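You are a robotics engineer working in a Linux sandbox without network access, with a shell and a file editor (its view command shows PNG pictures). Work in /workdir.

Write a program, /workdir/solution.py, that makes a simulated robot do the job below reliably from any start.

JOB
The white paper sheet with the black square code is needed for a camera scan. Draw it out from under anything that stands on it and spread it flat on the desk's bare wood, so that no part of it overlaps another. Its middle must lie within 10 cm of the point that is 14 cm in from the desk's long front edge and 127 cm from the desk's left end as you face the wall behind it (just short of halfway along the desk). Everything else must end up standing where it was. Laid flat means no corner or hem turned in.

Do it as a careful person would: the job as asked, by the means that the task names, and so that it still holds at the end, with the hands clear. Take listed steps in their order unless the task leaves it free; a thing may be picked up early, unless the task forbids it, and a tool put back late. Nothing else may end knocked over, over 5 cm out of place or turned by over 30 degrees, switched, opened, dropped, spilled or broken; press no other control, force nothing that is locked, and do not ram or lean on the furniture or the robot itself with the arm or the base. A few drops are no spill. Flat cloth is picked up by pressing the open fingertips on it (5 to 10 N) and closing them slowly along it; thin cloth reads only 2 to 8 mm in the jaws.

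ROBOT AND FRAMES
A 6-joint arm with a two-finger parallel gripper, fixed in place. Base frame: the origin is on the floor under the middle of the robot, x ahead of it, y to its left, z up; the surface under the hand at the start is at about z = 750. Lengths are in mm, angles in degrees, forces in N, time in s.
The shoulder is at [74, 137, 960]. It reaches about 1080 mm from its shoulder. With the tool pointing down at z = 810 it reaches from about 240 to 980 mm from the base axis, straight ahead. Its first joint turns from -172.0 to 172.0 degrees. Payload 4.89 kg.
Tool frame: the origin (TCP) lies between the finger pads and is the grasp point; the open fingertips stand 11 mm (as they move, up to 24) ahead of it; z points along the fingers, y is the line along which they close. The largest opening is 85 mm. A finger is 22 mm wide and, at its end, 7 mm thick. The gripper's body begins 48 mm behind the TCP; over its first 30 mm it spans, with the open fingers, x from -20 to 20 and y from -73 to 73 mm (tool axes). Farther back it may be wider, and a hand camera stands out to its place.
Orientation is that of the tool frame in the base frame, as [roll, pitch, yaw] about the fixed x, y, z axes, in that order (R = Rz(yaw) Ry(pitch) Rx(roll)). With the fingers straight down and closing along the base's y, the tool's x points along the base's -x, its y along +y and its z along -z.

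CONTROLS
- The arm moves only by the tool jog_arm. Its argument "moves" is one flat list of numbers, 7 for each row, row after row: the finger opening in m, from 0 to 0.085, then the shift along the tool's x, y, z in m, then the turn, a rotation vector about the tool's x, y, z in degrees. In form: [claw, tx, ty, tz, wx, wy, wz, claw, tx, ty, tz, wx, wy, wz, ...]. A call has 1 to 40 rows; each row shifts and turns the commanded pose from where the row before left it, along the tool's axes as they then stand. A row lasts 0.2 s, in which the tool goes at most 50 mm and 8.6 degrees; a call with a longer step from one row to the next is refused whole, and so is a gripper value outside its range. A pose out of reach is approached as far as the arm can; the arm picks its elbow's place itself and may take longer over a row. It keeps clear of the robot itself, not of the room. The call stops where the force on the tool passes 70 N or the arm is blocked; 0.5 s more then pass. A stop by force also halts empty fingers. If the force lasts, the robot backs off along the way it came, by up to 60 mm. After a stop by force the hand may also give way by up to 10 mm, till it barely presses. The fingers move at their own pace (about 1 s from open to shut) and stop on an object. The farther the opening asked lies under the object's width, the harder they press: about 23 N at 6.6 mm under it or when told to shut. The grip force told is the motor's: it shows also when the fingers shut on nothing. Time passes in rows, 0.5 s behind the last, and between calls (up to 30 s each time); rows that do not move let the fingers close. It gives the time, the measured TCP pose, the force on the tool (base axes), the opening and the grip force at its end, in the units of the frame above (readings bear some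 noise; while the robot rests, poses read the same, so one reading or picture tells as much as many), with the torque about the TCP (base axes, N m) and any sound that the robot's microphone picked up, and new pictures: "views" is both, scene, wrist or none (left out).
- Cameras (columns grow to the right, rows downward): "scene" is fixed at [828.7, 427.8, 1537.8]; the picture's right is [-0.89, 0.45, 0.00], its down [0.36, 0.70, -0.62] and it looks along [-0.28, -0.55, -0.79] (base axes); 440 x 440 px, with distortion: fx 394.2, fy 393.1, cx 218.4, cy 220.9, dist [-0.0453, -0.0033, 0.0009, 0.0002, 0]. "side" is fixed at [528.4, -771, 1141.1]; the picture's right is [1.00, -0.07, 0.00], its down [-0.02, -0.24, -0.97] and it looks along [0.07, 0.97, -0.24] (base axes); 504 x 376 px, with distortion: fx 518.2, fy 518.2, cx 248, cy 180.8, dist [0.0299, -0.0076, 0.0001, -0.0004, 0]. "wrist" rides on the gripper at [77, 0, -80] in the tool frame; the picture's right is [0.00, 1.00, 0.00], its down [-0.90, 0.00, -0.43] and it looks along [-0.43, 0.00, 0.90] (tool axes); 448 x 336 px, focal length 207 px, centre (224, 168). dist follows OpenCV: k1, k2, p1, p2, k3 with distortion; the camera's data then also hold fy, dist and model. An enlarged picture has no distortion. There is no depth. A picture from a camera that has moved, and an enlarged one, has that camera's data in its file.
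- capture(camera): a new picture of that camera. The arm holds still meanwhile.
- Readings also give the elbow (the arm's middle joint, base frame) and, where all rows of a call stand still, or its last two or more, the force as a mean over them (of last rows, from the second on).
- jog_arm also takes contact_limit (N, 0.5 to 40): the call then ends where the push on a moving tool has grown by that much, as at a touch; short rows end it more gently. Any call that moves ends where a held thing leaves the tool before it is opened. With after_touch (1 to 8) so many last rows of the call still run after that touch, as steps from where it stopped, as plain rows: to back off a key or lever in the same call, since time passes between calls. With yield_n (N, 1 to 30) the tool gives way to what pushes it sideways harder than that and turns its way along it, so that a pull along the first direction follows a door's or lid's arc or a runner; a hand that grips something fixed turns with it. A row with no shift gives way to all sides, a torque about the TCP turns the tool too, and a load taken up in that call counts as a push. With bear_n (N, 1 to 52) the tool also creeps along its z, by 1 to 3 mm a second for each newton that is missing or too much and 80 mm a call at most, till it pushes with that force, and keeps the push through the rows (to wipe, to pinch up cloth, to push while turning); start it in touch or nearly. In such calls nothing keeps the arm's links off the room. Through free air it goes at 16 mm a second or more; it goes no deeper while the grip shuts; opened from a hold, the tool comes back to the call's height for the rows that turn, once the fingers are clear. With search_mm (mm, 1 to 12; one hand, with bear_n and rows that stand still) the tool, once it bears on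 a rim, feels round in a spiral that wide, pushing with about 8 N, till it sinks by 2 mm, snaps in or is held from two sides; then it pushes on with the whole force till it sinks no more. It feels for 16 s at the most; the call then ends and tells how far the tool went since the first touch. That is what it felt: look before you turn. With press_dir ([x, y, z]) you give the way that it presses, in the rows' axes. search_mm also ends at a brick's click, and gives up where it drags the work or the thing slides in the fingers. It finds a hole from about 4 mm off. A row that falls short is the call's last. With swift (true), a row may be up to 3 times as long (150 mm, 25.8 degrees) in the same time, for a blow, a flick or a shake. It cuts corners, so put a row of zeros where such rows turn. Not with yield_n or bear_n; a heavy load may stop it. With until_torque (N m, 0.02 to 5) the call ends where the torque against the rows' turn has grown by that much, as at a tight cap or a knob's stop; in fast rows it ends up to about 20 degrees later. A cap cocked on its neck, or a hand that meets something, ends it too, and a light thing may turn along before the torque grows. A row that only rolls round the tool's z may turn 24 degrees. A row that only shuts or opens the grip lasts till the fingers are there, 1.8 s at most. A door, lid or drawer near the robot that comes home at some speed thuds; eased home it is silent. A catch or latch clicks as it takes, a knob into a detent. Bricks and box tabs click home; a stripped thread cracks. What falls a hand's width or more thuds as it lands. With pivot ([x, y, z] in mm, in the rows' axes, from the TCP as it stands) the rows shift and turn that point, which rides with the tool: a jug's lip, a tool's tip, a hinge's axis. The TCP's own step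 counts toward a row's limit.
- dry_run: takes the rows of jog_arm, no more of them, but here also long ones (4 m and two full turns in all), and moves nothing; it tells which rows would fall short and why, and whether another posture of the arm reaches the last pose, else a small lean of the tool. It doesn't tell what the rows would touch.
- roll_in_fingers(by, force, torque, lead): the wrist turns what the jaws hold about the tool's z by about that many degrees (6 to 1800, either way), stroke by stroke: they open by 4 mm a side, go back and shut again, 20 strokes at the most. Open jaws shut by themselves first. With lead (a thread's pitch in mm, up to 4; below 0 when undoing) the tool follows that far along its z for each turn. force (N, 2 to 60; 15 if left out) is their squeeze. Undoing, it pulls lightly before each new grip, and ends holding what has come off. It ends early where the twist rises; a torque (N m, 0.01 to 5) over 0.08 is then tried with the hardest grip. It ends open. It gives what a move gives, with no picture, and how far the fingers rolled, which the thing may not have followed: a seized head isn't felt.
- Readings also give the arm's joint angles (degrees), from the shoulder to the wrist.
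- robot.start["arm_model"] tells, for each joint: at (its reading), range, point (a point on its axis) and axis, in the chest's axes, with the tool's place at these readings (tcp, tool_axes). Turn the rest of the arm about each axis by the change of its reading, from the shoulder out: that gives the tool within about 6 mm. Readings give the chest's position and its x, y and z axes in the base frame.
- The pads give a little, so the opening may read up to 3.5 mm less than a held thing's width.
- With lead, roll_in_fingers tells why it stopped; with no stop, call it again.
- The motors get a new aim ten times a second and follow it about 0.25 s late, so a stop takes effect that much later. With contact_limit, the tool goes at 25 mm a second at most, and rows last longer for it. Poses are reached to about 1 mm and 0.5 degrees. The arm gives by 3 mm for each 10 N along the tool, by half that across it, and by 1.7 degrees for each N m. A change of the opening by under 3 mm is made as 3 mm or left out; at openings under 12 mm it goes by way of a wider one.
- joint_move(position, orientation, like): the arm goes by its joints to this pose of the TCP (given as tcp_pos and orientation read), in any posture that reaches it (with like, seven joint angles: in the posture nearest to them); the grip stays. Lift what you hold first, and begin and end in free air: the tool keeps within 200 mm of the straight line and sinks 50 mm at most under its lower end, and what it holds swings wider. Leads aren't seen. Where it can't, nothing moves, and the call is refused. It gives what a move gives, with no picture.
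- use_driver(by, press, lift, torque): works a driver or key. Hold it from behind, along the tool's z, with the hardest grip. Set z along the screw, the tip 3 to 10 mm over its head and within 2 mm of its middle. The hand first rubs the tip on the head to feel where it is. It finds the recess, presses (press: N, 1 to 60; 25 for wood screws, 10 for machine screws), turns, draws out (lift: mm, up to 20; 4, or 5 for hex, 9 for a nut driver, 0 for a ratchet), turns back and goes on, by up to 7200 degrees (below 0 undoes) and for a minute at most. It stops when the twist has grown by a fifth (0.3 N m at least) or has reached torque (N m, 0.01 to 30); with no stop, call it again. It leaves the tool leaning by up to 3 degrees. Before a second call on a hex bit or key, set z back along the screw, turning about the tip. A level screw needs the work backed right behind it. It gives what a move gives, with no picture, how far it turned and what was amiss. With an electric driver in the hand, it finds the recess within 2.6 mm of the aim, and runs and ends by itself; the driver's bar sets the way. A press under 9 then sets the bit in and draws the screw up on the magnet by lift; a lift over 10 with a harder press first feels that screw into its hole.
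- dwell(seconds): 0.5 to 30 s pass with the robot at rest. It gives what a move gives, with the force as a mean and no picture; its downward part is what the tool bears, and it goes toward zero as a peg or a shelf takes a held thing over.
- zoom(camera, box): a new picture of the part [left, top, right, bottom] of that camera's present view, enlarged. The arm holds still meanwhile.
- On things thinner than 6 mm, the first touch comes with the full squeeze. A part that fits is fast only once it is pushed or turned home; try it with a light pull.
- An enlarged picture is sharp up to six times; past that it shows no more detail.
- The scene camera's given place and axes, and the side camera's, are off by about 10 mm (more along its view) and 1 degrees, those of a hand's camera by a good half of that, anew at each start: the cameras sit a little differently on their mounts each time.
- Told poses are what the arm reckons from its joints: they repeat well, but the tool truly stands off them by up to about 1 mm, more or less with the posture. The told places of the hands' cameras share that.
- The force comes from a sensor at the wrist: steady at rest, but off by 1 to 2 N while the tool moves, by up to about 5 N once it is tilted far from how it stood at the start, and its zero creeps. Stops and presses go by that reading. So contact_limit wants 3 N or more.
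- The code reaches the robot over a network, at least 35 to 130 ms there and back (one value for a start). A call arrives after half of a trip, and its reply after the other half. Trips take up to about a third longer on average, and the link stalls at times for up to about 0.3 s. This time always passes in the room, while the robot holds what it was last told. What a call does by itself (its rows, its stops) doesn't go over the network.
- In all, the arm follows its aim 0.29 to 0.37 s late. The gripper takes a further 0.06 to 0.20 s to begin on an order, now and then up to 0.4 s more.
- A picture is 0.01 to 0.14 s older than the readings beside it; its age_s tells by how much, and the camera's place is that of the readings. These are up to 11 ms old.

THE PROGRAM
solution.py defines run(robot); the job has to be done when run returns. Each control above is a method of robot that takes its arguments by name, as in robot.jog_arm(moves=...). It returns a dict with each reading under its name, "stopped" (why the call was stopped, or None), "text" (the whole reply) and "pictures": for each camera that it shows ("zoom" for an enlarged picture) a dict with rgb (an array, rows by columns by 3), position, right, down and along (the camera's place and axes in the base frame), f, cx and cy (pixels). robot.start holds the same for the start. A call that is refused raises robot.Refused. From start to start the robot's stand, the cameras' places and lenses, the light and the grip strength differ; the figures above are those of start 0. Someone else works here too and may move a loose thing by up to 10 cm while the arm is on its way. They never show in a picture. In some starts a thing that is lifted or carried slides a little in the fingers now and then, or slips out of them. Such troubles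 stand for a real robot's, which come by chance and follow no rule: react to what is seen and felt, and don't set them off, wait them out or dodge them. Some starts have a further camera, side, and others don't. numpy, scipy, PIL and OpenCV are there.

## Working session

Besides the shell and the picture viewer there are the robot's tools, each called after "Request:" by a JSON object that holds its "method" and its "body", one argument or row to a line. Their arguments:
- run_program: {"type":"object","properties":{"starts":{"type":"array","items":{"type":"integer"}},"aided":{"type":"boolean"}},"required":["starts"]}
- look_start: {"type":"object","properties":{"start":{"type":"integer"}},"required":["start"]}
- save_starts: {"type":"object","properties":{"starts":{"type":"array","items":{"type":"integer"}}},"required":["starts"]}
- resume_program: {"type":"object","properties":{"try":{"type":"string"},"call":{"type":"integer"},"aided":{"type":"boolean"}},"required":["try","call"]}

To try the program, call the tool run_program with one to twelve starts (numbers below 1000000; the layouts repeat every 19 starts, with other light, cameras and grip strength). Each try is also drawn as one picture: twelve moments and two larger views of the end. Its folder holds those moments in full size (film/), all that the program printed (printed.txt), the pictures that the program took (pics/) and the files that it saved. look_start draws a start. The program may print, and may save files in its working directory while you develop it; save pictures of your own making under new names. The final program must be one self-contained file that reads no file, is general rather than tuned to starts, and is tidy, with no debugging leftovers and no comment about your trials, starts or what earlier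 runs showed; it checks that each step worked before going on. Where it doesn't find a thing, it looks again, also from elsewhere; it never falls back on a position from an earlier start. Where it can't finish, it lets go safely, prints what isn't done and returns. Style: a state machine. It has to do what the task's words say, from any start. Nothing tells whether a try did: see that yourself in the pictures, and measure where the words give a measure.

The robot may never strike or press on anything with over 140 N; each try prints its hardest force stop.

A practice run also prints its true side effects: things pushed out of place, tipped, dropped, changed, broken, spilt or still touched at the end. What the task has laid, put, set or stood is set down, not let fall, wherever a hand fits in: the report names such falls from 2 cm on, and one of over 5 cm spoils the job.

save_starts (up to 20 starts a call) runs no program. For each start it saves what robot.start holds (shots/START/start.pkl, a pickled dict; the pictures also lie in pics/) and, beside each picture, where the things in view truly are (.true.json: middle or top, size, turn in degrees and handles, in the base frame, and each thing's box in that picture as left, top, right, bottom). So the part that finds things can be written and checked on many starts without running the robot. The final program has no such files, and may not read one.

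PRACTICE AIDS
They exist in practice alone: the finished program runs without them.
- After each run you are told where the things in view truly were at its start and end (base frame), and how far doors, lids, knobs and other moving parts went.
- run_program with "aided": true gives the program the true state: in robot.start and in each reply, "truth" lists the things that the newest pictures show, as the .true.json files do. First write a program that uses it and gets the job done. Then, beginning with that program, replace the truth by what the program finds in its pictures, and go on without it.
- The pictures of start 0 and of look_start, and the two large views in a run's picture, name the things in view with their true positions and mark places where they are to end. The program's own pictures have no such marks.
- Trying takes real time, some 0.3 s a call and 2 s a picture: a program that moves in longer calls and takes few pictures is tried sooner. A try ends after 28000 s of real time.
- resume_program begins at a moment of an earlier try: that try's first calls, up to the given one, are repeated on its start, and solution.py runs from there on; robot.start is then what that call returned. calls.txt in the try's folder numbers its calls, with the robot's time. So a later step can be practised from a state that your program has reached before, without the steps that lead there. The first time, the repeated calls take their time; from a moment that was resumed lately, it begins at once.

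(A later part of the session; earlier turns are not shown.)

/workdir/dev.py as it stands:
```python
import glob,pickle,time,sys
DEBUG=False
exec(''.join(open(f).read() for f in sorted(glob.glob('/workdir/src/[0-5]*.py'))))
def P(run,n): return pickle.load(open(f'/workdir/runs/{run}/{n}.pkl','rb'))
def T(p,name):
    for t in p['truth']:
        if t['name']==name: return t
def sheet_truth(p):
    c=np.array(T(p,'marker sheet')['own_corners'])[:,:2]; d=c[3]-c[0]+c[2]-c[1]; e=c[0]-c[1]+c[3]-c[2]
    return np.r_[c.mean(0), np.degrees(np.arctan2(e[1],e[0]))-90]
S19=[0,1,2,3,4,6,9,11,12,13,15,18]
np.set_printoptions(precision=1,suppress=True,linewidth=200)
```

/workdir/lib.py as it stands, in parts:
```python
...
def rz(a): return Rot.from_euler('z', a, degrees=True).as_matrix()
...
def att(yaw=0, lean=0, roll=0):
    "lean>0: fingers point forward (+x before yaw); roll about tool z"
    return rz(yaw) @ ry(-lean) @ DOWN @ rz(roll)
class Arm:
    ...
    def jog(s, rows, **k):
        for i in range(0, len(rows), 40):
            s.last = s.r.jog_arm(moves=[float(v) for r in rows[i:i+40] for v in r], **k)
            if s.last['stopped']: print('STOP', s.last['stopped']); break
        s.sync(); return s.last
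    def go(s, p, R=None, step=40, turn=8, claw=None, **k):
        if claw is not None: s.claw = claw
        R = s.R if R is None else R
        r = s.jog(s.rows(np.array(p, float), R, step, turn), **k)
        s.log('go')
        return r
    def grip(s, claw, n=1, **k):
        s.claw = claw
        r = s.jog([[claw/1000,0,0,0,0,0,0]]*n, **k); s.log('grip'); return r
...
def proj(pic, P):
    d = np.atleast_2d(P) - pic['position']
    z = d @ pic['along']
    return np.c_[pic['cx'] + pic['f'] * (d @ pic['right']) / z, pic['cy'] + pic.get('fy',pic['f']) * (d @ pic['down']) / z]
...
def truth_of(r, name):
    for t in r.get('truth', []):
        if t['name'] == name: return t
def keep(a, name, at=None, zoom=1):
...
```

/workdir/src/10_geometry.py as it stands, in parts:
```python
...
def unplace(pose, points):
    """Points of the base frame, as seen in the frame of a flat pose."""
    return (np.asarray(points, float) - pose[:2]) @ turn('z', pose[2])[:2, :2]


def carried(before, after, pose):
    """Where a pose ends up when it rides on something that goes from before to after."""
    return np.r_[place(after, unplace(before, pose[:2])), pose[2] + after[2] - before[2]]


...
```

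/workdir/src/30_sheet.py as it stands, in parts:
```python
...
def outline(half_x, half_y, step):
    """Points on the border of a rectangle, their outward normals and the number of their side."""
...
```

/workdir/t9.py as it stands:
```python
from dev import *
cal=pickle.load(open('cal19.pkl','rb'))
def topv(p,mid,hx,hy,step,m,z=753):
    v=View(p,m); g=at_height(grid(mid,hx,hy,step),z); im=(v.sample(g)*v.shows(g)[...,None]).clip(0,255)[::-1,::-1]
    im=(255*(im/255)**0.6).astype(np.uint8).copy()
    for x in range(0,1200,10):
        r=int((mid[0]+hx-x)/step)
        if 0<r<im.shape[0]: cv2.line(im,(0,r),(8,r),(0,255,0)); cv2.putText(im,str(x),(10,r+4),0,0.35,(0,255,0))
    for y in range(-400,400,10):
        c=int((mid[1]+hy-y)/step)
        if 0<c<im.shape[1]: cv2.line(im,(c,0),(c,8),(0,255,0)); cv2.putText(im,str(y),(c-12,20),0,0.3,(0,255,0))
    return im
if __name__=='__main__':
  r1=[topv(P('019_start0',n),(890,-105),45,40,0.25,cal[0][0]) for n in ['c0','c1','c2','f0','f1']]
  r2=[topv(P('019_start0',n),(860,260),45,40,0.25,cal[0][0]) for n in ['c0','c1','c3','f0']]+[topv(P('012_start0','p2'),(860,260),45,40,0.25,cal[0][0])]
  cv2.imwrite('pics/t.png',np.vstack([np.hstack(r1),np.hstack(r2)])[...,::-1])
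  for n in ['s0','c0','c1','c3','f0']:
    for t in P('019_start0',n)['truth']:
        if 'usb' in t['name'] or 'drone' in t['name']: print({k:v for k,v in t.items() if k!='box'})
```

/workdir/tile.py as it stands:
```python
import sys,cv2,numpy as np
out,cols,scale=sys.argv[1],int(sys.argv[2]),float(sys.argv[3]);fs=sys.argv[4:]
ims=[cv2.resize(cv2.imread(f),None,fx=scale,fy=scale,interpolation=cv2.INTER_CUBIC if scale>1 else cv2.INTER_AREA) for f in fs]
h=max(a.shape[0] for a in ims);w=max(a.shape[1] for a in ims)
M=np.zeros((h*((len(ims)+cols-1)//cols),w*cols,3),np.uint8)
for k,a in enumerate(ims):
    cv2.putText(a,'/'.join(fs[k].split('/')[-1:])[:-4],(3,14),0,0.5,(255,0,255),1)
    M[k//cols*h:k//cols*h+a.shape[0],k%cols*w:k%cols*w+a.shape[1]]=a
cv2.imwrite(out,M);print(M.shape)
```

View /workdir/pics/t.png

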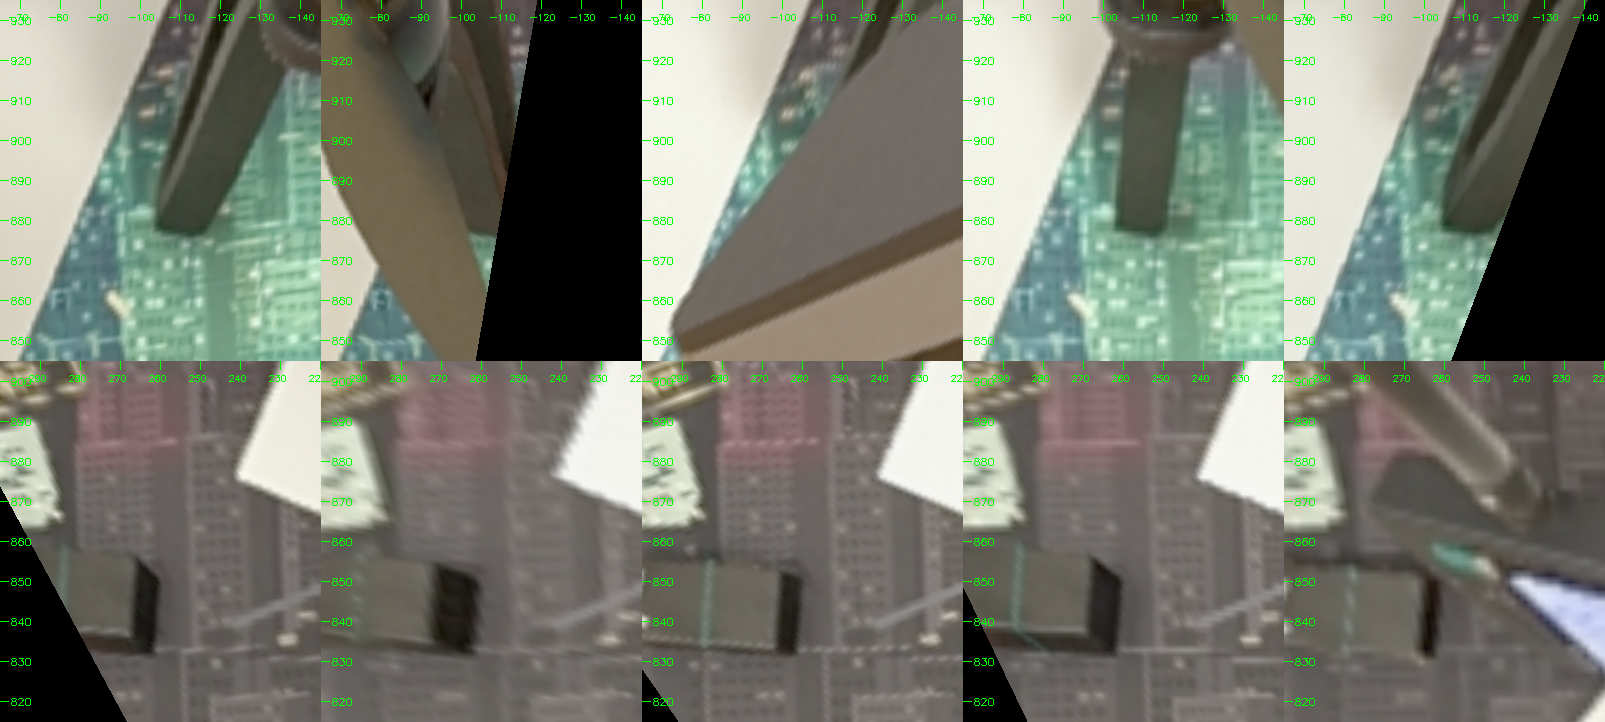

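```bash
cd /workdir && for r in 010 011; do echo == $r; sed -n '/^def stroke/,$p;/^def run/,$p' runs/${r}_start0/solution.py | uniq | head -30; cut -c1-230 runs/${r}_start0/printed.txt | grep -v '^STOP' | head -24; done
```

```text
== 010
def run(robot):
    a = Arm(robot)
    a.go([845, 70, 800], att(-22), claw=50)
    a.go([845, 70, 755], contact_limit=4, step=5)
    for F in (8, 20, 35):
        r = a.grip(50, 4, bear_n=F)
        r = a.jog(a.rows(a.p + [-12, 0, 0], a.R, step=2), bear_n=F, views='wrist'); a.log(); tru(r, N)
go 42.8 [846.2, 70.8, 800.8] [179.8, 0.1, 158.1] F [0.3, -0.3, 0.2] M [0.04, 0.05, 0.0] op 50.3 0.1
go 45.0 [845.3, 70.1, 774.6] [179.8, 0.1, 158.1] F [0.0, 0.0, 0.9] M [-0.01, 0.0, 0.01] op 50.3 0.3
grip 46.6 [845.5, 70.0, 774.3] [179.8, 0.2, 158.1] F [-1.8, 0.0, 7.8] M [-0.04, 0.09, -0.01] op 50.7 1.2
 49.2 [836.5, 69.9, 774.2] [179.5, 0.6, 158.0] F [6.2, -1.1, 7.9] M [0.15, 0.01, -0.09] op 50.3 1.2
   T marker sheet {'centre': [915.0, 63.0, 753.0], 'top_z': 755.0, 'own_corners': [[876.0, 241.0, 753.0], [760.0, -33.0, 753.0], [954.0, -114.0, 753.0], [1070.0, 159.0, 753.0]], 'lies_open': 1.0}
   T video receiver {'centre': [937.0, 172.0, 793.0], 'yaw': -89.0, 'tilt': 73}
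   T black jumper wire {'centre': [1005.0, 76.0, 754.0], 'top_z': 754.0}
   T desk mat {'centre': [983.0, -28.0, 751.0], 'yaw': -88.0, 'tilt': 0}
   T red jumper wire {'centre': [1016.0, 74.0, 754.0], 'top_z': 754.0}
grip 50.8 [836.4, 70.3, 773.7] [179.5, 0.7, 158.0] F [2.8, -0.7, 19.2] M [0.15, 0.09, -0.09] op 52.5 4.3
 53.5 [827.2, 70.4, 773.5] [178.6, 1.5, 157.8] F [13.0, -1.1, 19.7] M [0.32, -0.18, -0.17] op 52.9 6.2
   T marker sheet {'centre': [909.0, 64.0, 753.0], 'top_z': 756.0, 'own_corners': [[872.0, 242.0, 753.0], [753.0, -30.0, 752.0], [945.0, -114.0, 753.0], [1065.0, 158.0, 755.0]], 'lies_open': 1.0}
   T video receiver {'centre': [932.0, 173.0, 793.0], 'yaw': -90.0, 'tilt': 73}
   T black jumper wire {'centre': [1001.0, 76.0, 754.0], 'top_z': 755.0}
   T desk mat {'centre': [983.0, -28.0, 751.0], 'yaw': -88.0, 'tilt': 0}
   T red jumper wire {'centre': [1013.0, 74.0, 754.0], 'top_z': 754.0}
grip 55.1 [826.8, 70.6, 772.6] [178.6, 1.3, 157.8] F [4.1, -0.4, 34.4] M [0.41, 0.01, -0.15] op 55.5 11.1
 57.0 [820.0, 69.8, 772.6] [177.6, 2.1, 157.3] F [21.3, -0.1, 34.7] M [0.83, -0.42, -0.49] op 55.1 11.0
   T marker sheet {'centre': [902.0, 64.0, 754.0], 'top_z': 758.0, 'own_corners': [[866.0, 242.0, 753.0], [745.0, -28.0, 752.0], [937.0, -115.0, 753.0], [1058.0, 156.0, 754.0]], 'lies_open': 1.0}
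   T video receiver {'centre': [926.0, 172.0, 793.0], 'yaw': -90.0, 'tilt': 73}
   T black jumper wire {'centre': [997.0, 75.0, 755.0], 'top_z': 755.0}
   T red jumper wire {'centre': [1008.0, 73.0, 754.0], 'top_z': 755.0}
   T desk mat {'centre': [983.0, -28.0, 751.0], 'yaw': -88.0, 'tilt': 0}
== 011
def run(robot):
    a = Arm(robot)
    a.go([850, 100, 810], att(0), claw=0)
    a.go([850, 100, 755], contact_limit=4, step=5)
    r = a.grip(0, 4, bear_n=22)
    for i in range(2):
        r = a.jog(a.rows(a.p + [-28, 0, 0], a.R, step=3), bear_n=22, views='wrist'); a.log(); tru(r, N)
    a.go(a.p + [0, 0, 25], att(0)); a.go([762, 22, 800], att(0), claw=70); a.shot('p0')
    a.go([762, 22, 755], contact_limit=4, step=5)
    r = a.grip(70, 4, bear_n=20)
    for i in range(3):
        r = a.jog(a.rows(a.p + [-27, 0, 0], a.R, step=3), bear_n=20, views='wrist'); a.log(); tru(r, N)
    a.go(a.p + [0, 0, 25], att(0), claw=70)
    a.go([720, 60, 1000], att(0, -5), claw=85); pic = a.shot('p1')
    a.go([860, 60, 1000], att(0, -10)); pic = a.shot('p2')
    r = robot.zoom(camera='wrist', box=box_at(pic, np.array([880, 75, 753.]), 2.5)); tru(r, N); cv2.imwrite('p3.png', r['pictures']['zoom']['rgb'][..., ::-1])
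    sidez(a, 'p4', [800, 60, 770], 2.5)
go 42.6 [850.9, 100.3, 810.8] [180.0, 0.0, -179.9] F [0.2, -0.3, -0.2] M [0.03, 0.02, 0.0] op 0.0 16.9
go 45.1 [850.2, 100.9, 777.6] [180.0, 0.1, -179.9] F [0.4, -0.1, 0.8] M [0.01, 0.07, 0.0] op 0.0 16.6
grip 46.7 [850.6, 100.9, 777.5] [180.0, 0.2, -179.9] F [-5.2, 0.0, 21.1] M [0.01, 0.22, 0.0] op 0.0 16.3
 49.4 [830.2, 100.2, 777.3] [179.9, 1.5, 180.0] F [14.8, 0.4, 24.2] M [0.03, -0.06, -0.05] op 0.0 16.7
   T marker sheet {'centre': [899.0, 60.0, 753.0], 'top_z': 756.0, 'own_corners': [[863.0, 239.0, 755.0], [742.0, -32.0, 752.0], [934.0, -118.0, 753.0], [1055.0, 153.0, 754.0]], 'lies_open': 1.0}
   T video receiver {'centre': [923.0, 169.0, 793.0], 'yaw': -91.0, 'tilt': 73}
   T black jumper wire {'centre': [988.0, 72.0, 754.0], 'top_z': 754.0}
   T red jumper wire {'centre': [1000.0, 70.0, 754.0], 'top_z': 754.0}
   T desk mat {'centre': [983.0, -28.0, 751.0], 'yaw': -88.0, 'tilt': 0}
 52.2 [800.4, 100.0, 777.4] [180.0, 1.3, -180.0] F [12.2, 0.2, 22.2] M [0.04, 0.0, -0.05] op 0.0 16.1
   T marker sheet {'centre': [869.0, 59.0, 758.0], 'top_z': 782.0, 'own_corners': [[836.0, 238.0, 757.0], [713.0, -33.0, 750.0], [908.0, -109.0, 753.0], [1026.0, 149.0, 753.0]], 'lies_open': 1.0}
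   T video receiver {'centre': [894.0, 167.0, 793.0], 'yaw': -91.0, 'tilt': 73}
   T black jumper wire {'centre': [958.0, 69.0, 756.0], 'top_z': 761.0}
   T red jumper wire {'centre': [969.0, 67.0, 756.0], 'top_z': 762.0}
   T desk mat {'centre': [983.0, -28.0, 751.0], 'yaw': -88.0, 'tilt': 0}
go 53.2 [794.9, 100.0, 789.0] [179.9, -0.9, -180.0] F [0.0, -0.3, -0.5] M [0.04, 0.01, -0.03] op 0.0 16.9
go 54.6 [761.8, 22.2, 799.6] [180.0, -0.2, -179.9] F [0.1, 0.2, -0.2] M [-0.03, 0.04, -0.01] op 70.3 0.1
go 57.1 [762.2, 22.2, 766.9] [180.0, -0.2, 180.0] F [0.2, -0.4, 1.3] M [0.05, 0.03, -0.02] op 70.3 0.5
grip 59.3 [762.6, 22.1, 765.9] [-180.0, 0.1, -179.9] F [-5.0, 0.3, 20.5] M [0.06, 0.13, 0.0] op 72.9 8.3
 62.6 [737.7, 22.1, 763.7] [-179.8, 0.5, -179.8] F [3.7, 0.3, 18.2] M [0.06, 0.07, -0.04] op 74.7 8.8
   T marker sheet {'centre': [842.0, 52.0, 765.0], 'top_z': 804.0, 'own_corners': [[817.0, 228.0, 753.0], [686.0, -22.0, 751.0], [876.0, -101.0, 753.0], [1003.0, 131.0, 759.0]], 'lies_open': 0.94}
   T video receiver {'centre': [872.0, 155.0, 793.0], 'yaw': -94.0, 'tilt': 73}
   T black jumper wire {'centre': [931.0, 57.0, 773.0], 'top_z': 792.0}
   T red jumper wire {'centre': [942.0, 54.0, 775.0], 'top_z': 795.0}
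```

```bash
cd /workdir && cat > cs.py <<'E'
from dev import *
S0=np.array([917,62.5,-22.6]); C0=np.array([950,165,0.])
def rect(x0,x1,y0,y1,n=12):
    p,_,_=outline((x1-x0)/2,(y1-y0)/2,2.); return np.r_[p+[(x0+x1)/2,(y0+y1)/2],[[x0,y0],[x0,y1],[x1,y0],[x1,y1]]]
FOOT=rect(875,893,-120,-101); USB=rect(832,853,260,300)
def sd(pose,half,pts):
    q=abs(unplace(pose,pts))-half
    return (np.linalg.norm(np.maximum(q,0),axis=1)+np.minimum(q.max(1),0)).min()
def clear(C):
    S=carried(C0,C,S0); Rr=carried(C0,C,np.array([928,172,1.]))
    return sd(S,SHEET_HALF,FOOT), sd(S,SHEET_HALF,USB), sd(Rr,np.array([9,70.5]),USB)
if __name__=='__main__':
  print('    ',' '.join('%6d'%d for d in range(0,-141,-10)))
  for th in range(-12,22,3):
    row=[]
    for dx in range(0,-141,-10):
        ys=np.arange(-20,60,1.); c=[min(clear(C0+[dx,y,th])) for y in ys]; i=np.argmax(c); row.append('%2d@%-3d'%(round(c[i]),ys[i]))
    print('%4d'%th,' '.join(row))
E
python3 cs.py; grep -v '^   ' runs/018_start0/printed.txt | cut -c1-150 | head -9
cat > t10.py <<'E'
from t9 import *
ims=[topv(P(r,n),(960,80),190,300,0.8,cal[0][0]) for r,n in [('019_start0','c1'),('019_start0','f1'),('016_start0','p6'),('019_start0','s0')]]
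cv2.imwrite('pics/t.png',np.vstack([np.hstack(ims[:2]),np.hstack(ims[2:])])[...,::-1])
E
sed -i 's/range(0,1200,10)/range(0,1200,10 if step<0.5 else 50)/; s/range(-400,400,10)/range(-400,400,10 if step<0.5 else 50)/' t9.py; python3 t10.py
```

```text
          0    -10    -20    -30    -40    -50    -60    -70    -80    -90   -100   -110   -120   -130   -140
 -12 21@30  15@25  10@20   6@11   8@-1  13@-7  18@-12 24@-16 30@-19 33@-20 33@-20 33@-20 35@-20 37@-20 41@-20
  -9 23@26  15@24   8@20   3@15   0@9    6@3   12@-2  19@-5  24@-11 30@-16 34@-20 35@-20 36@-20 39@-20 43@-20
  -6 24@22  17@19   9@16   2@13   0@13   0@13   5@10  11@4   17@-2  23@-8  29@-14 35@-19 37@-20 41@-20 46@-20
  -3 25@18  17@14  10@11   5@11   3@13   1@15   3@18   2@13   9@7   15@1   21@-5  28@-11 35@-16 42@-19 49@-20
   0 25@14  17@10  12@9    9@10   7@12   6@15   5@20   2@16   1@16   6@11  13@4   20@-2  28@-5  36@-8  45@-9 
   3 24@11  18@9   15@9   13@10  12@12  11@15   6@13   4@15   2@16   2@16   4@14  12@12  21@11  31@12  41@13 
   6 25@10  20@9   18@9   17@11  15@12  12@12   9@12   7@12   5@14   4@15   5@17  13@26  21@31  25@29  32@25 
   9 26@10  23@10  21@11  20@12  18@12  14@10  12@10  10@11   9@12   8@13   9@17  17@27  21@31  23@32  26@31 
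  12 27@11  25@11  24@12  23@13  19@10  16@9   14@9   12@9   11@10  10@11  13@16  21@26  23@30  24@31  25@32 
  15 28@14  27@14  27@14  23@12  20@10  18@9   15@8   15@9   14@9   14@11  18@16  25@24  26@27  26@28  26@29 
  18 30@16  29@17  27@15  23@12  21@10  19@9   17@8   17@9   16@9   17@11  22@16  28@24  29@25  29@26  29@26 
  21 31@20  31@20  27@16  23@13  21@11  19@9   19@9   19@9   18@9   20@12  25@17  31@22  31@23  31@23  31@23 
go 132.8 [739.2, 29.0, 800.3] [-179.8, -0.3, 164.5] F [0.0, -0.1, -0.5] M [0.01, 0.0, -0.02] op 0.0 17.0
STOP stopped in row 8: the force on the tool changed by as much as was asked; the commanded pose now lies on the row's line, as far along as the tool 
go 135.0 [740.3, 29.7, 774.6] [-179.8, -0.3, 164.5] F [0.0, -0.5, 1.1] M [0.06, 0.03, -0.02] op 0.0 16.3
grip 136.4 [740.5, 29.7, 774.5] [-179.8, -0.2, 164.5] F [-3.1, 0.1, 11.3] M [0.03, 0.04, -0.01] op 0.0 17.0
 139.3 [707.4, 9.7, 774.4] [179.9, 0.4, 165.0] F [3.5, 2.1, 10.1] M [0.02, 0.07, 0.01] op 0.0 16.7
 142.9 [659.9, -15.4, 774.5] [-179.9, 0.2, 165.5] F [3.0, 1.4, 10.4] M [0.02, 0.04, 0.0] op 0.0 16.1
 146.9 [610.3, -50.2, 774.7] [179.7, -0.1, 179.9] F [3.4, 1.9, 11.1] M [-0.04, 0.0, -0.01] op 0.0 16.9
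 150.7 [561.5, -80.6, 774.6] [-179.8, 0.1, -161.6] F [2.8, 1.3, 8.7] M [0.03, 0.04, -0.01] op 0.0 16.6
go 151.7 [559.9, -80.6, 799.8] [-179.8, -0.2, -161.6] F [0.2, -0.1, -0.9] M [0.02, 0.05, 0.0] op 0.0 16.9
```

View /workdir/pics/t.png

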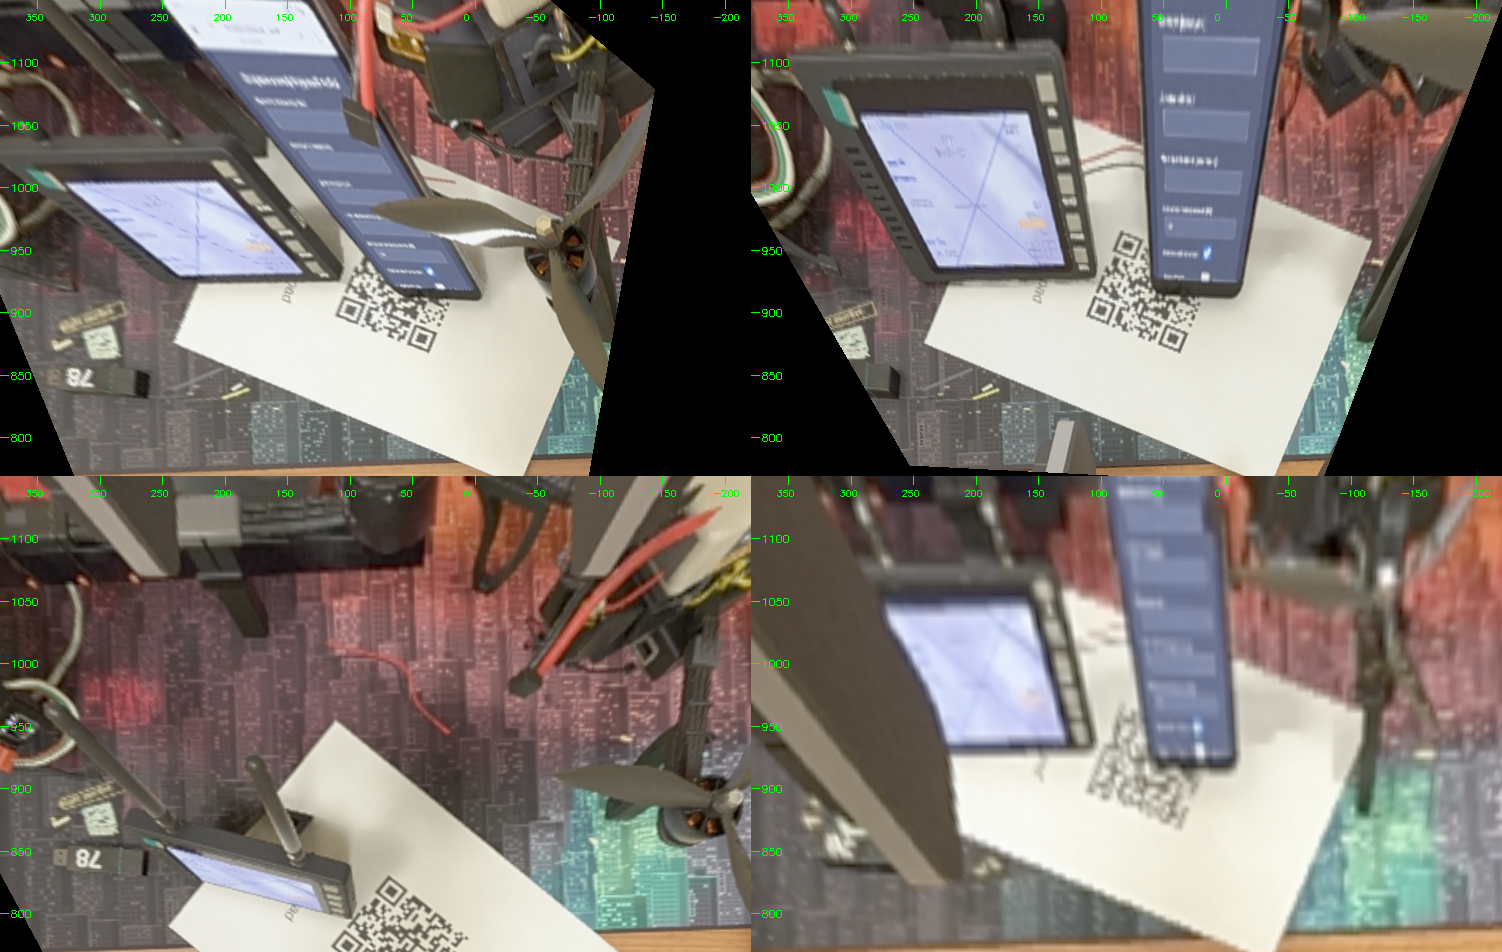

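```bash
cd /workdir && cat > exp.py <<'E'
def st(r,a):
    t=truth_of(r,'marker sheet'); c=np.array(t['own_corners'])[:,:2]; e=c[0]-c[1]+c[3]-c[2]
    th=np.degrees(np.arctan2(e[1],e[0]))-90+22.6; C=c.mean(0)+rz(th)[:2,:2]@[33,102.5]-[950,165]
    print('  e',np.round(a.p+a.R@[11,0,24]),'F',a.last['contact_force'],'C',C.round(),round(th,1),'top',t['top_z'],'L',c[0],'R',c[2],[(t['name'][:5],t['centre'][:2],t.get('yaw')) for t in r['truth'] if t['name'][:5] in('video','black')])
def stroke(a, p, ds, F, R):
    off=R@[11 if R[0,2]>0.1 else 0,0,24]
    a.go(np.array([*p, 770])-off, R, claw=0, step=20)
    a.go(a.p+[0,0,-30], contact_limit=4, step=5)
    k=dict(bear_n=F, press_dir=[float(v) for v in a.R.T@[0,0,-1]])
    a.grip(0, 3, **k)
    for d in ds:
        n=int(np.ceil(np.hypot(*d)/3))
        r = a.jog([[0,*(R.T@[d[0]/n/1000,d[1]/n/1000,0]),0,0,0]]*n, views='wrist', **k); st(r,a)
    a.go(a.p + [0, 0, 30], R)
Arm.log=lambda s,t='':None
E
cat > body.py <<'E'
def run(robot):
    a = Arm(robot)
    R=att(0,38)
    a.go([680,100,900],R,claw=0); a.go([800,195,810],R)
    stroke(a, [898, 200], [[-25, 3]]*4+[[-15,18]], 20, R)
    a.go([720,90,830],att(0))
    stroke(a, [755, 90], [[-17, 12]]*3, 12, att(0))
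    a.go([720, 60, 1000], att(0, -5), claw=85)
    a.go([860, 60, 1000], att(0, -10)); st(keep(a,'p2',[880,75,753],2),a)
E
cat lib.py exp.py body.py > solution.py
```

```text
(no output)
```

Request:
{"method": "resume_program", "body": {
  "try": "runs/009_start0",
  "call": 27,
  "aided": true
}}

```text
start 0: the program ran to its end; ended at 81 s after 22 calls; force stops 0; side effects: phone was pushed out of place; picture: runs/021_start0/film.png
truly, at the start (base frame, mm): marker sheet middle [917.0, 63.0, 753.0], its own corners [[877.0, 240.0, 753.0], [763.0, -34.0, 753.0], [957.0, -115.0, 753.0], [1071.0, 159.0, 754.0]], 100% lying open; desk front strip top [600.0, -320.0, 750.0], turned -90.0 degrees; lock nut middle [857.0, -106.0, 877.0], turned -90.0 degrees; aisle side propeller middle [851.0, -90.0, 870.0], turned -90.0 degrees; aisle side small motor middle [857.0, -106.0, 857.0], turned to 0.0 degrees (shut 0.0, open 360.0); propeller nut middle [659.0, 397.0, 907.0], turned -90.0 degrees; aisle side heavy motor middle [659.0, 397.0, 860.0], turned to -0.0 degrees (shut 0.0, open 360.0); phone middle [930.0, 24.0, 828.0], turned -93.0 degrees; inner whip aerial middle [962.0, 131.0, 875.0], turned to -0.0 degrees (shut 0.0, open 75.0); outer whip aerial middle [961.0, 207.0, 877.0], turned to -0.0 degrees (shut 0.0, open 75.0); video receiver middle [938.0, 172.0, 793.0], turned -89.0 degrees; usb stick middle [844.0, 294.0, 758.0], turned -4.0 degrees; phone stand middle [965.0, 22.0, 784.0], turned to 44.0 degrees (shut 0.0, open 44.0); propeller nut middle [1035.0, 64.0, 911.0], turned -90.0 degrees; inner heavy motor middle [1035.0, 64.0, 864.0], turned to -0.0 degrees (shut 0.0, open 360.0); cream flight battery middle [984.0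, -91.0, 881.0], turned -90.0 degrees
truly, at the end (base frame, mm): marker sheet middle [769.0, 101.0, 752.0], its own corners [[772.0, 283.0, 753.0], [596.0, 44.0, 750.0], [766.0, -81.0, 752.0], [941.0, 159.0, 753.0]], 100% lying open; desk front strip top [600.0, -320.0, 750.0], turned -90.0 degrees; inner whip aerial middle [829.0, 156.0, 875.0], turned to -0.1 degrees (shut 0.0, open 75.0); propeller nut middle [1034.0, 64.0, 911.0], turned -90.0 degrees; receiver power button middle [802.0, 141.0, 825.0], slid to -0.0 (shut 0.0, open 1.0); lock nut middle [856.0, -106.0, 877.0], turned -90.0 degrees; aisle side propeller middle [850.0, -90.0, 870.0], turned -90.0 degrees; outer whip aerial middle [847.0, 230.0, 877.0], turned to -0.7 degrees (shut 0.0, open 75.0); receiver search button middle [798.0, 142.0, 811.0], slid to -0.0 (shut 0.0, open 1.0); aisle side small motor middle [856.0, -106.0, 857.0], turned to -0.0 degrees (shut 0.0, open 360.0); inner heavy motor middle [1034.0, 64.0, 864.0], turned to 0.0 degrees (shut 0.0, open 360.0); receiver band button middle [794.0, 143.0, 798.0], slid to -0.0 (shut 0.0, open 1.0); receiver channel button middle [790.0, 144.0, 784.0], slid to -0.0 (shut 0.0, open 1.0); red jumper wire middle [873.0, 87.0, 754.0]; black jumper wire middle [862.0, 91.0, 754.0]; video receiver middle [816.0, 202.0, 793.0], turned -104.0 degrees
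truly, parts that move: aisle side small motor turns from 0 (shut) to 360 (open) degrees: 0 at the start, 0 to 0 on the way, -0 at the end; aisle side heavy motor turns from 0 (shut) to 360 (open) degrees: -0 at the start, -0 to -0 on the way, 0 at the end; inner whip aerial turns from 0 (shut) to 75 (open) degrees: -0 at the start, -0.1 to -0 on the way, -0.1 at the end; outer whip aerial turns from 0 (shut) to 75 (open) degrees: -0 at the start, -0.7 to -0 on the way, -0.7 at the end; phone stand turns from 0 (shut) to 44 (open) degrees: 44 at the start, 44 to 44 on the way, 44 at the end; inner heavy motor turns from 0 (shut) to 360 (open) degrees: -0 at the start, -0 to -0 on the way, 0 at the end; receiver power button slides from 0 (shut) to 1 (open) mm: -0 at the start, -0 to -0 on the way, -0 at the end; receiver search button slides from 0 (shut) to 1 (open) mm: -0 at the start, -0 to -0 on the way, -0 at the end
STOP stopped in row 6: the force on the tool changed by as much as was asked; the commanded pose now lies on the row's line, as far along as the tool got
  e [880. 200. 753.] F [19.4, -1.6, 19.8] C [-16.   2.] 1.4 top 764.0 L [859. 240.] R [ 948. -112.] [('video', [922.0, 174.0], -88.0), ('black', [993.0, 79.0], None)]
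  e [855. 203. 753.] F [17.3, -2.0, 20.0] C [-42.   5.] 2.2 top 760.0 L [832. 243.] R [ 926. -109.] [('video', [897.0, 177.0], -87.0), ('black', [969.0, 84.0], None)]
  e [828. 206. 753.] F [14.1, 0.2, 20.4] C [-67.  13.] 7.0 top 754.0 L [802. 244.] R [924. -99.] [('video', [872.0, 184.0], -83.0), ('black', [952.0, 96.0], None)]
  e [803. 209. 753.] F [13.4, 0.4, 20.5] C [-89.  20.] 10.6 top 754.0 L [775. 245.] R [919. -88.] [('video', [848.0, 190.0], -79.0), ('black', [935.0, 108.0], None)]
  e [787. 224. 753.] F [11.5, -6.5, 19.9] C [-108.   31.] 6.4 top 756.0 L [761. 262.] R [880. -82.] [('video', [831.0, 201.0], -84.0), ('black', [911.0, 113.0], None)]
STOP stopped in row 6: the force on the tool changed by as much as was asked; the commanded pose now lies on the row's line, as far along as the tool got
  e [730. 100. 750.] F [3.7, -1.7, 11.6] C [-112.   31.] 0.0 top 756.0 L [766. 271.] R [845. -84.] [('video', [828.0, 202.0], -90.0), ('black', [898.0, 106.0], None)]
  e [714. 112. 750.] F [4.1, -2.5, 13.6] C [-117.   30.] -7.0 top 756.0 L [770. 278.] R [806. -84.] [('video', [823.0, 202.0], -97.0), ('black', [882.0, 98.0], None)]
  e [697. 124. 751.] F [4.0, -2.2, 11.5] C [-124.   28.] -13.5 top 754.0 L [772. 283.] R [767. -81.] [('video', [816.0, 202.0], -103.0), ('black', [863.0, 92.0], None)]
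  e [845.  60. 977.] F [-0.9, 0.2, -0.4] C [-125.   28.] -13.6 top 754.0 L [772. 283.] R [766. -81.] [('black', [862.0, 91.0], None), ('video', [816.0, 202.0], -104.0)]
```

```bash
cd /workdir && ls runs/021_start0/pics runs/021_start0/film | tr '\n' ' '; python3 tile.py pics/t.png 4 1 $(ls runs/021_start0/pics/*wrist.png | head -8) runs/021_start0/p2.png $(ls runs/021_start0/film/*.png | sed -n '3,5p')
```

```text
runs/021_start0/film: 00_41s.png 01_46s.png 02_46s.png 03_52s.png 04_57s.png 05_63s.png 06_63s.png 07_68s.png 08_74s.png 09_79s.png 10_79s.png 11_81s.png  runs/021_start0/pics: 036_zoom.json 036_zoom.png 043_wrist.json 043_wrist.png 045_wrist.json 045_wrist.png 046_wrist.json 046_wrist.png 048_wrist.json 048_wrist.png 049_wrist.json 049_wrist.png 057_wrist.json 057_wrist.png 058_wrist.json 058_wrist.png 060_wrist.json 060_wrist.png 065_zoom.json 065_zoom.png (1200, 2560, 3)
```

View /workdir/pics/t.png

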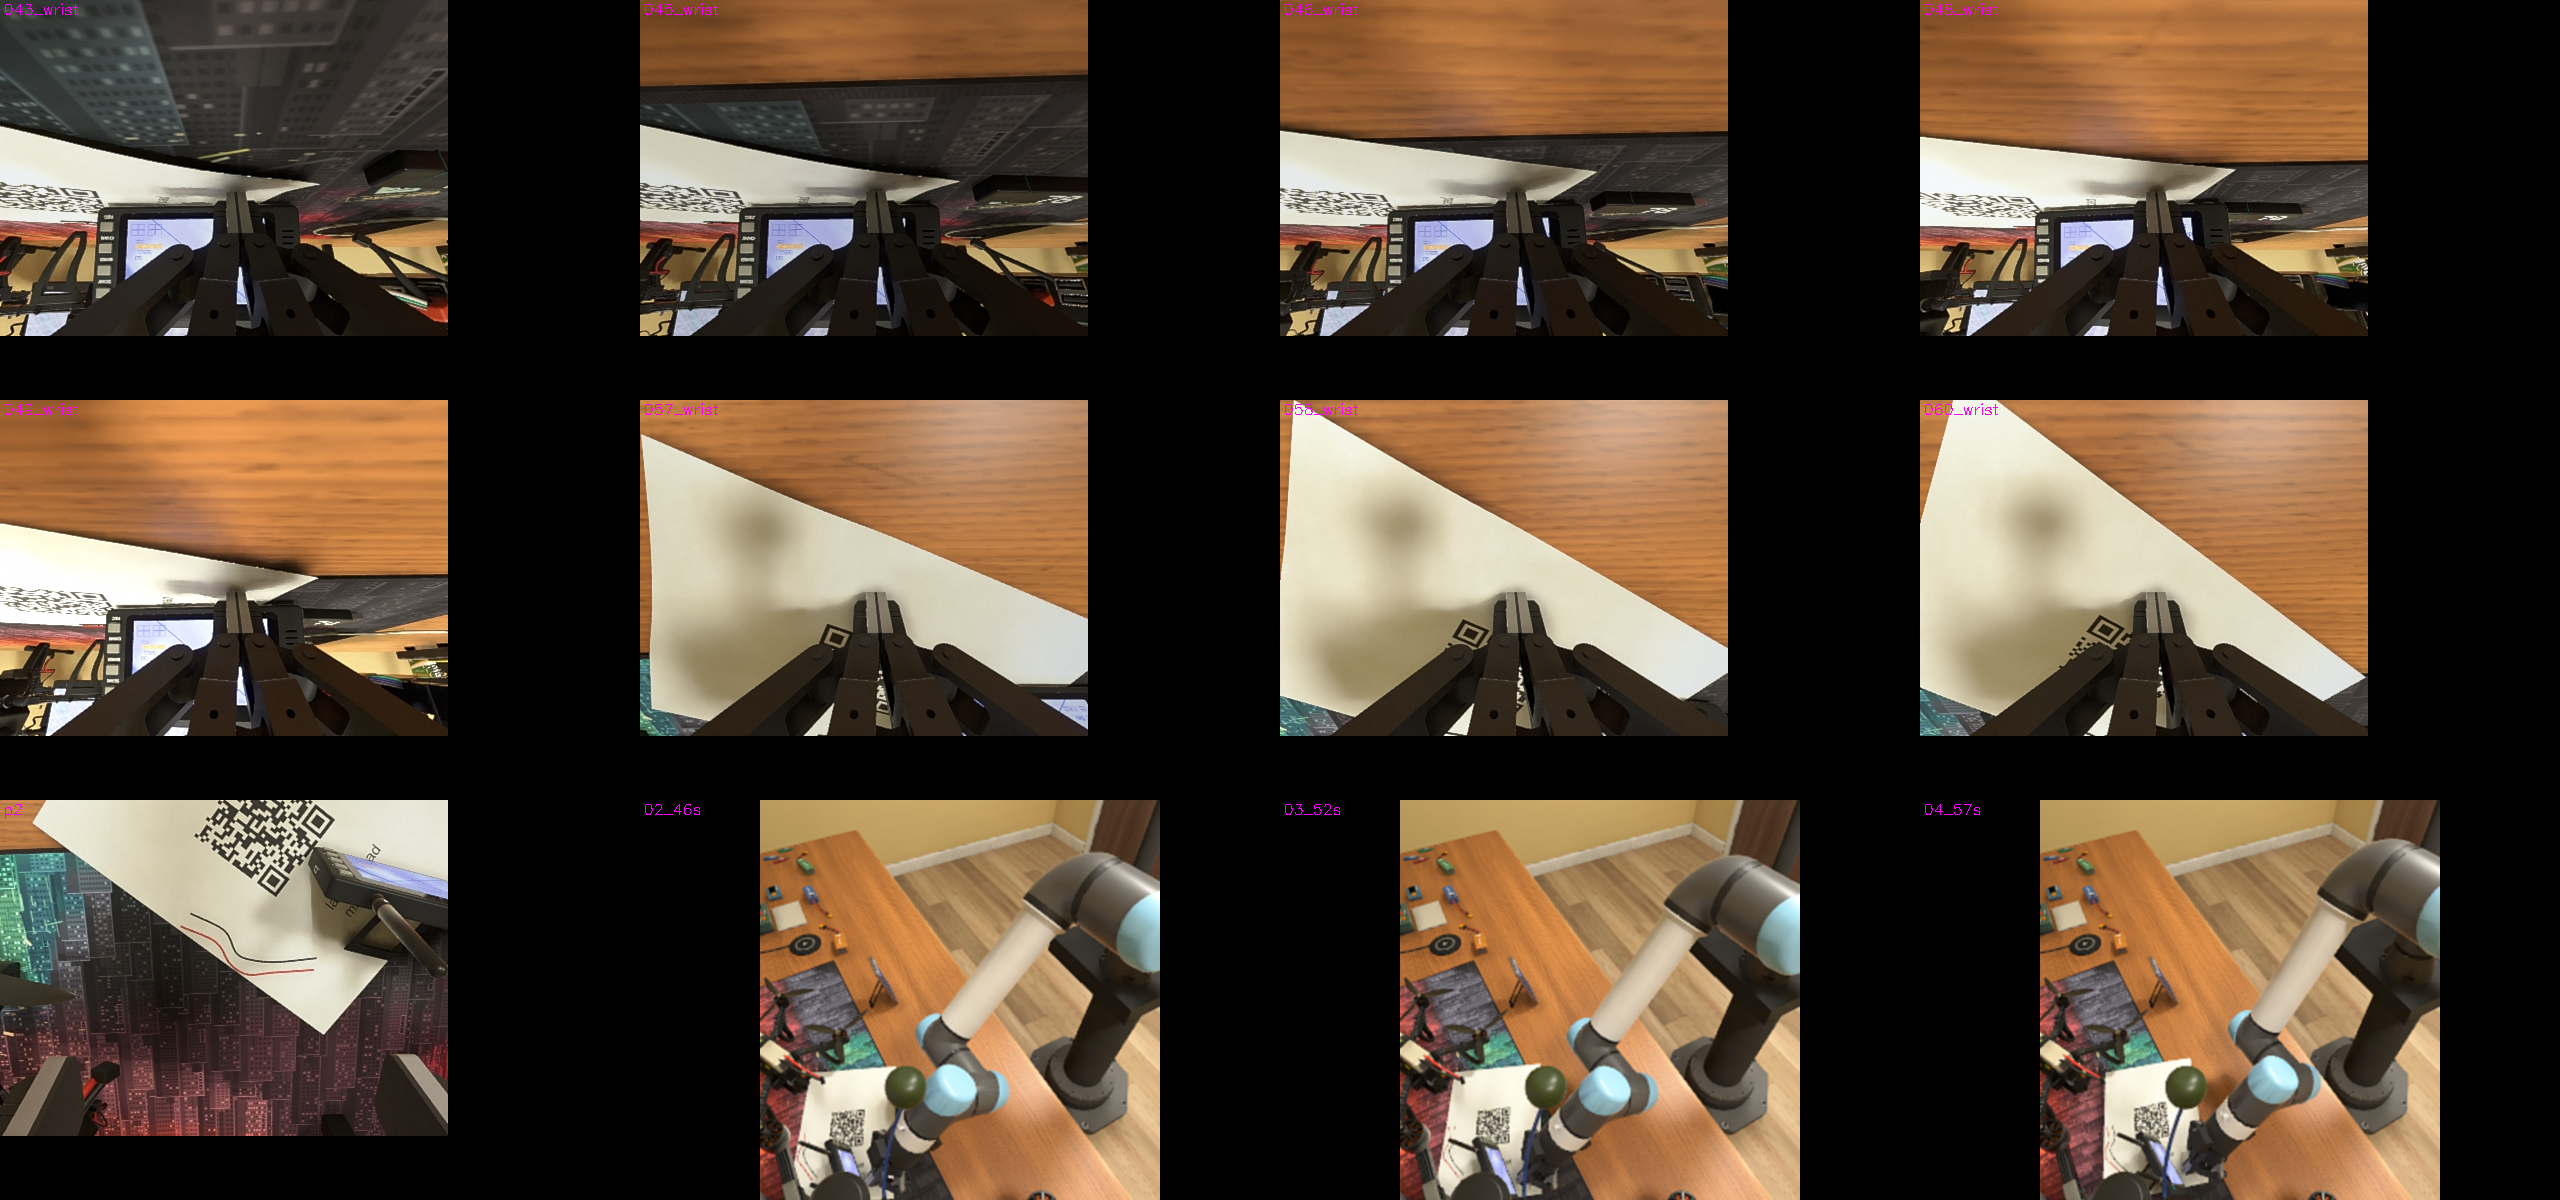

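```bash
cd /workdir && python3 - <<'E'
import cv2,numpy as np,glob
a=cv2.imread('start0/pics/000_side.png'); b=cv2.imread('runs/021_start0/film/11_81s.png'); c=cv2.imread('runs/016_start0/p6.png'); d=cv2.imread('runs/019_start0/s1.png')
print(b.shape)
f=lambda im:cv2.resize(im,(800,600),interpolation=cv2.INTER_CUBIC)
cv2.imwrite('pics/t.png',np.vstack([np.hstack([f(a[60:330,130:490]),f(b[130:400,120:480])]),np.hstack([f(c),f(d[:200,:267])])]))
E
```

```text
(400, 640, 3)
```

View /workdir/pics/t.png

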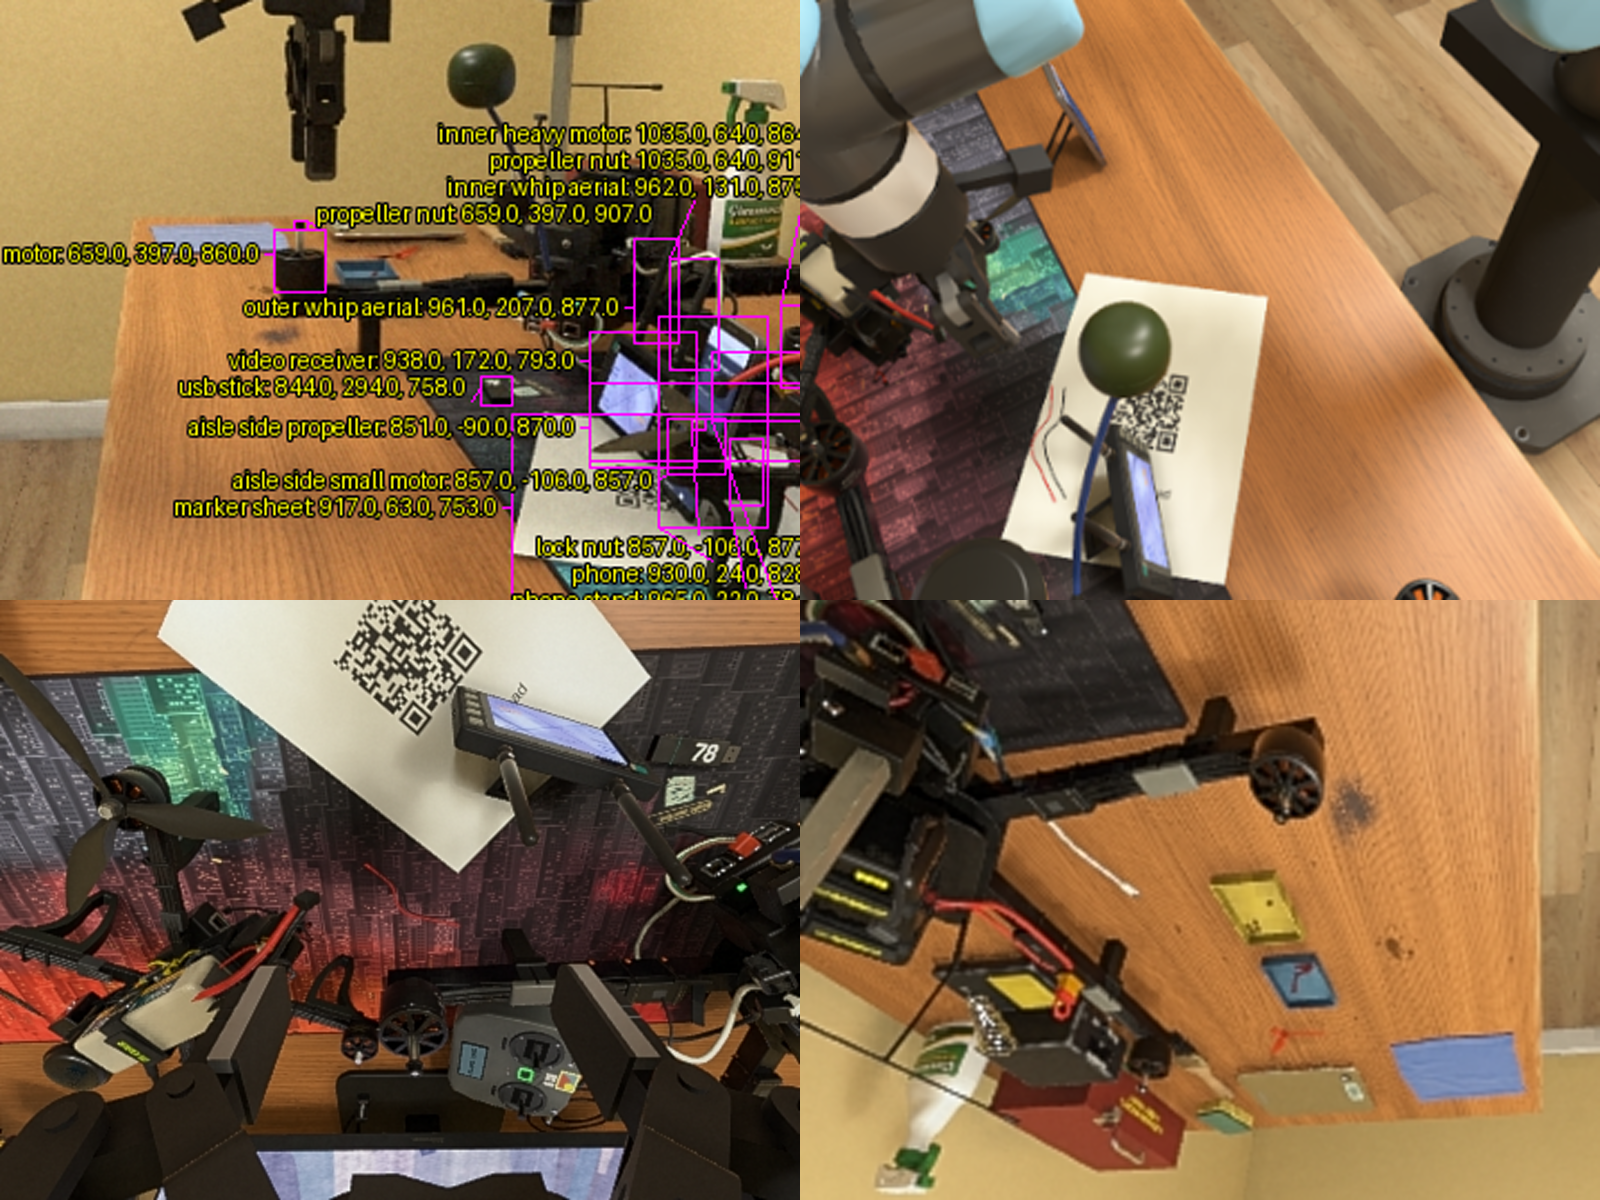

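```bash
cd /workdir && python3 - <<'E'
import pickle,cv2,numpy as np
from lib import *
out=[]
for s in [0]:
    st=pickle.load(open(f'shots/{s}/start.pkl','rb'))
    for cam in ['scene','side']:
        p=st['pictures'][cam]; u,v=proj(p,np.array([830,250,960.]))[0]; l,t=int(u-70),int(v-80)
        im=cv2.resize(p['rgb'][t:t+160,l:l+140],None,fx=5,fy=5,interpolation=cv2.INTER_CUBIC); im=(255*(im/255)**0.7).astype(np.uint8)
        print(cam,l,t)
        for P in ([783,197,1074],[977,207,917],[844,294,758],[862,227,917]):
            q=(proj(p,np.array(P,float))[0]-[l,t])*5; cv2.circle(im,tuple(q.astype(int)),4,(255,0,255),1)
        out.append(im)
cv2.imwrite('pics/t.png',np.hstack(out)[...,::-1])
E
```

```text
scene 90 305
side 289 64Traceback (most recent call last):
  File "<stdin>", line 13, in <module>
    return _nx.concatenate(arrs, 1, dtype=dtype, casting=casting)
           ~~~~~~~~~~~~~~~^^^^^^^^^^^^^^^^^^^^^^^^^^^^^^^^^^^^^^^
ValueError: all the input array dimensions except for the concatenation axis must match exactly, but along dimension 0, the array at index 0 has size 675 and the array at index 1 has size 800
```

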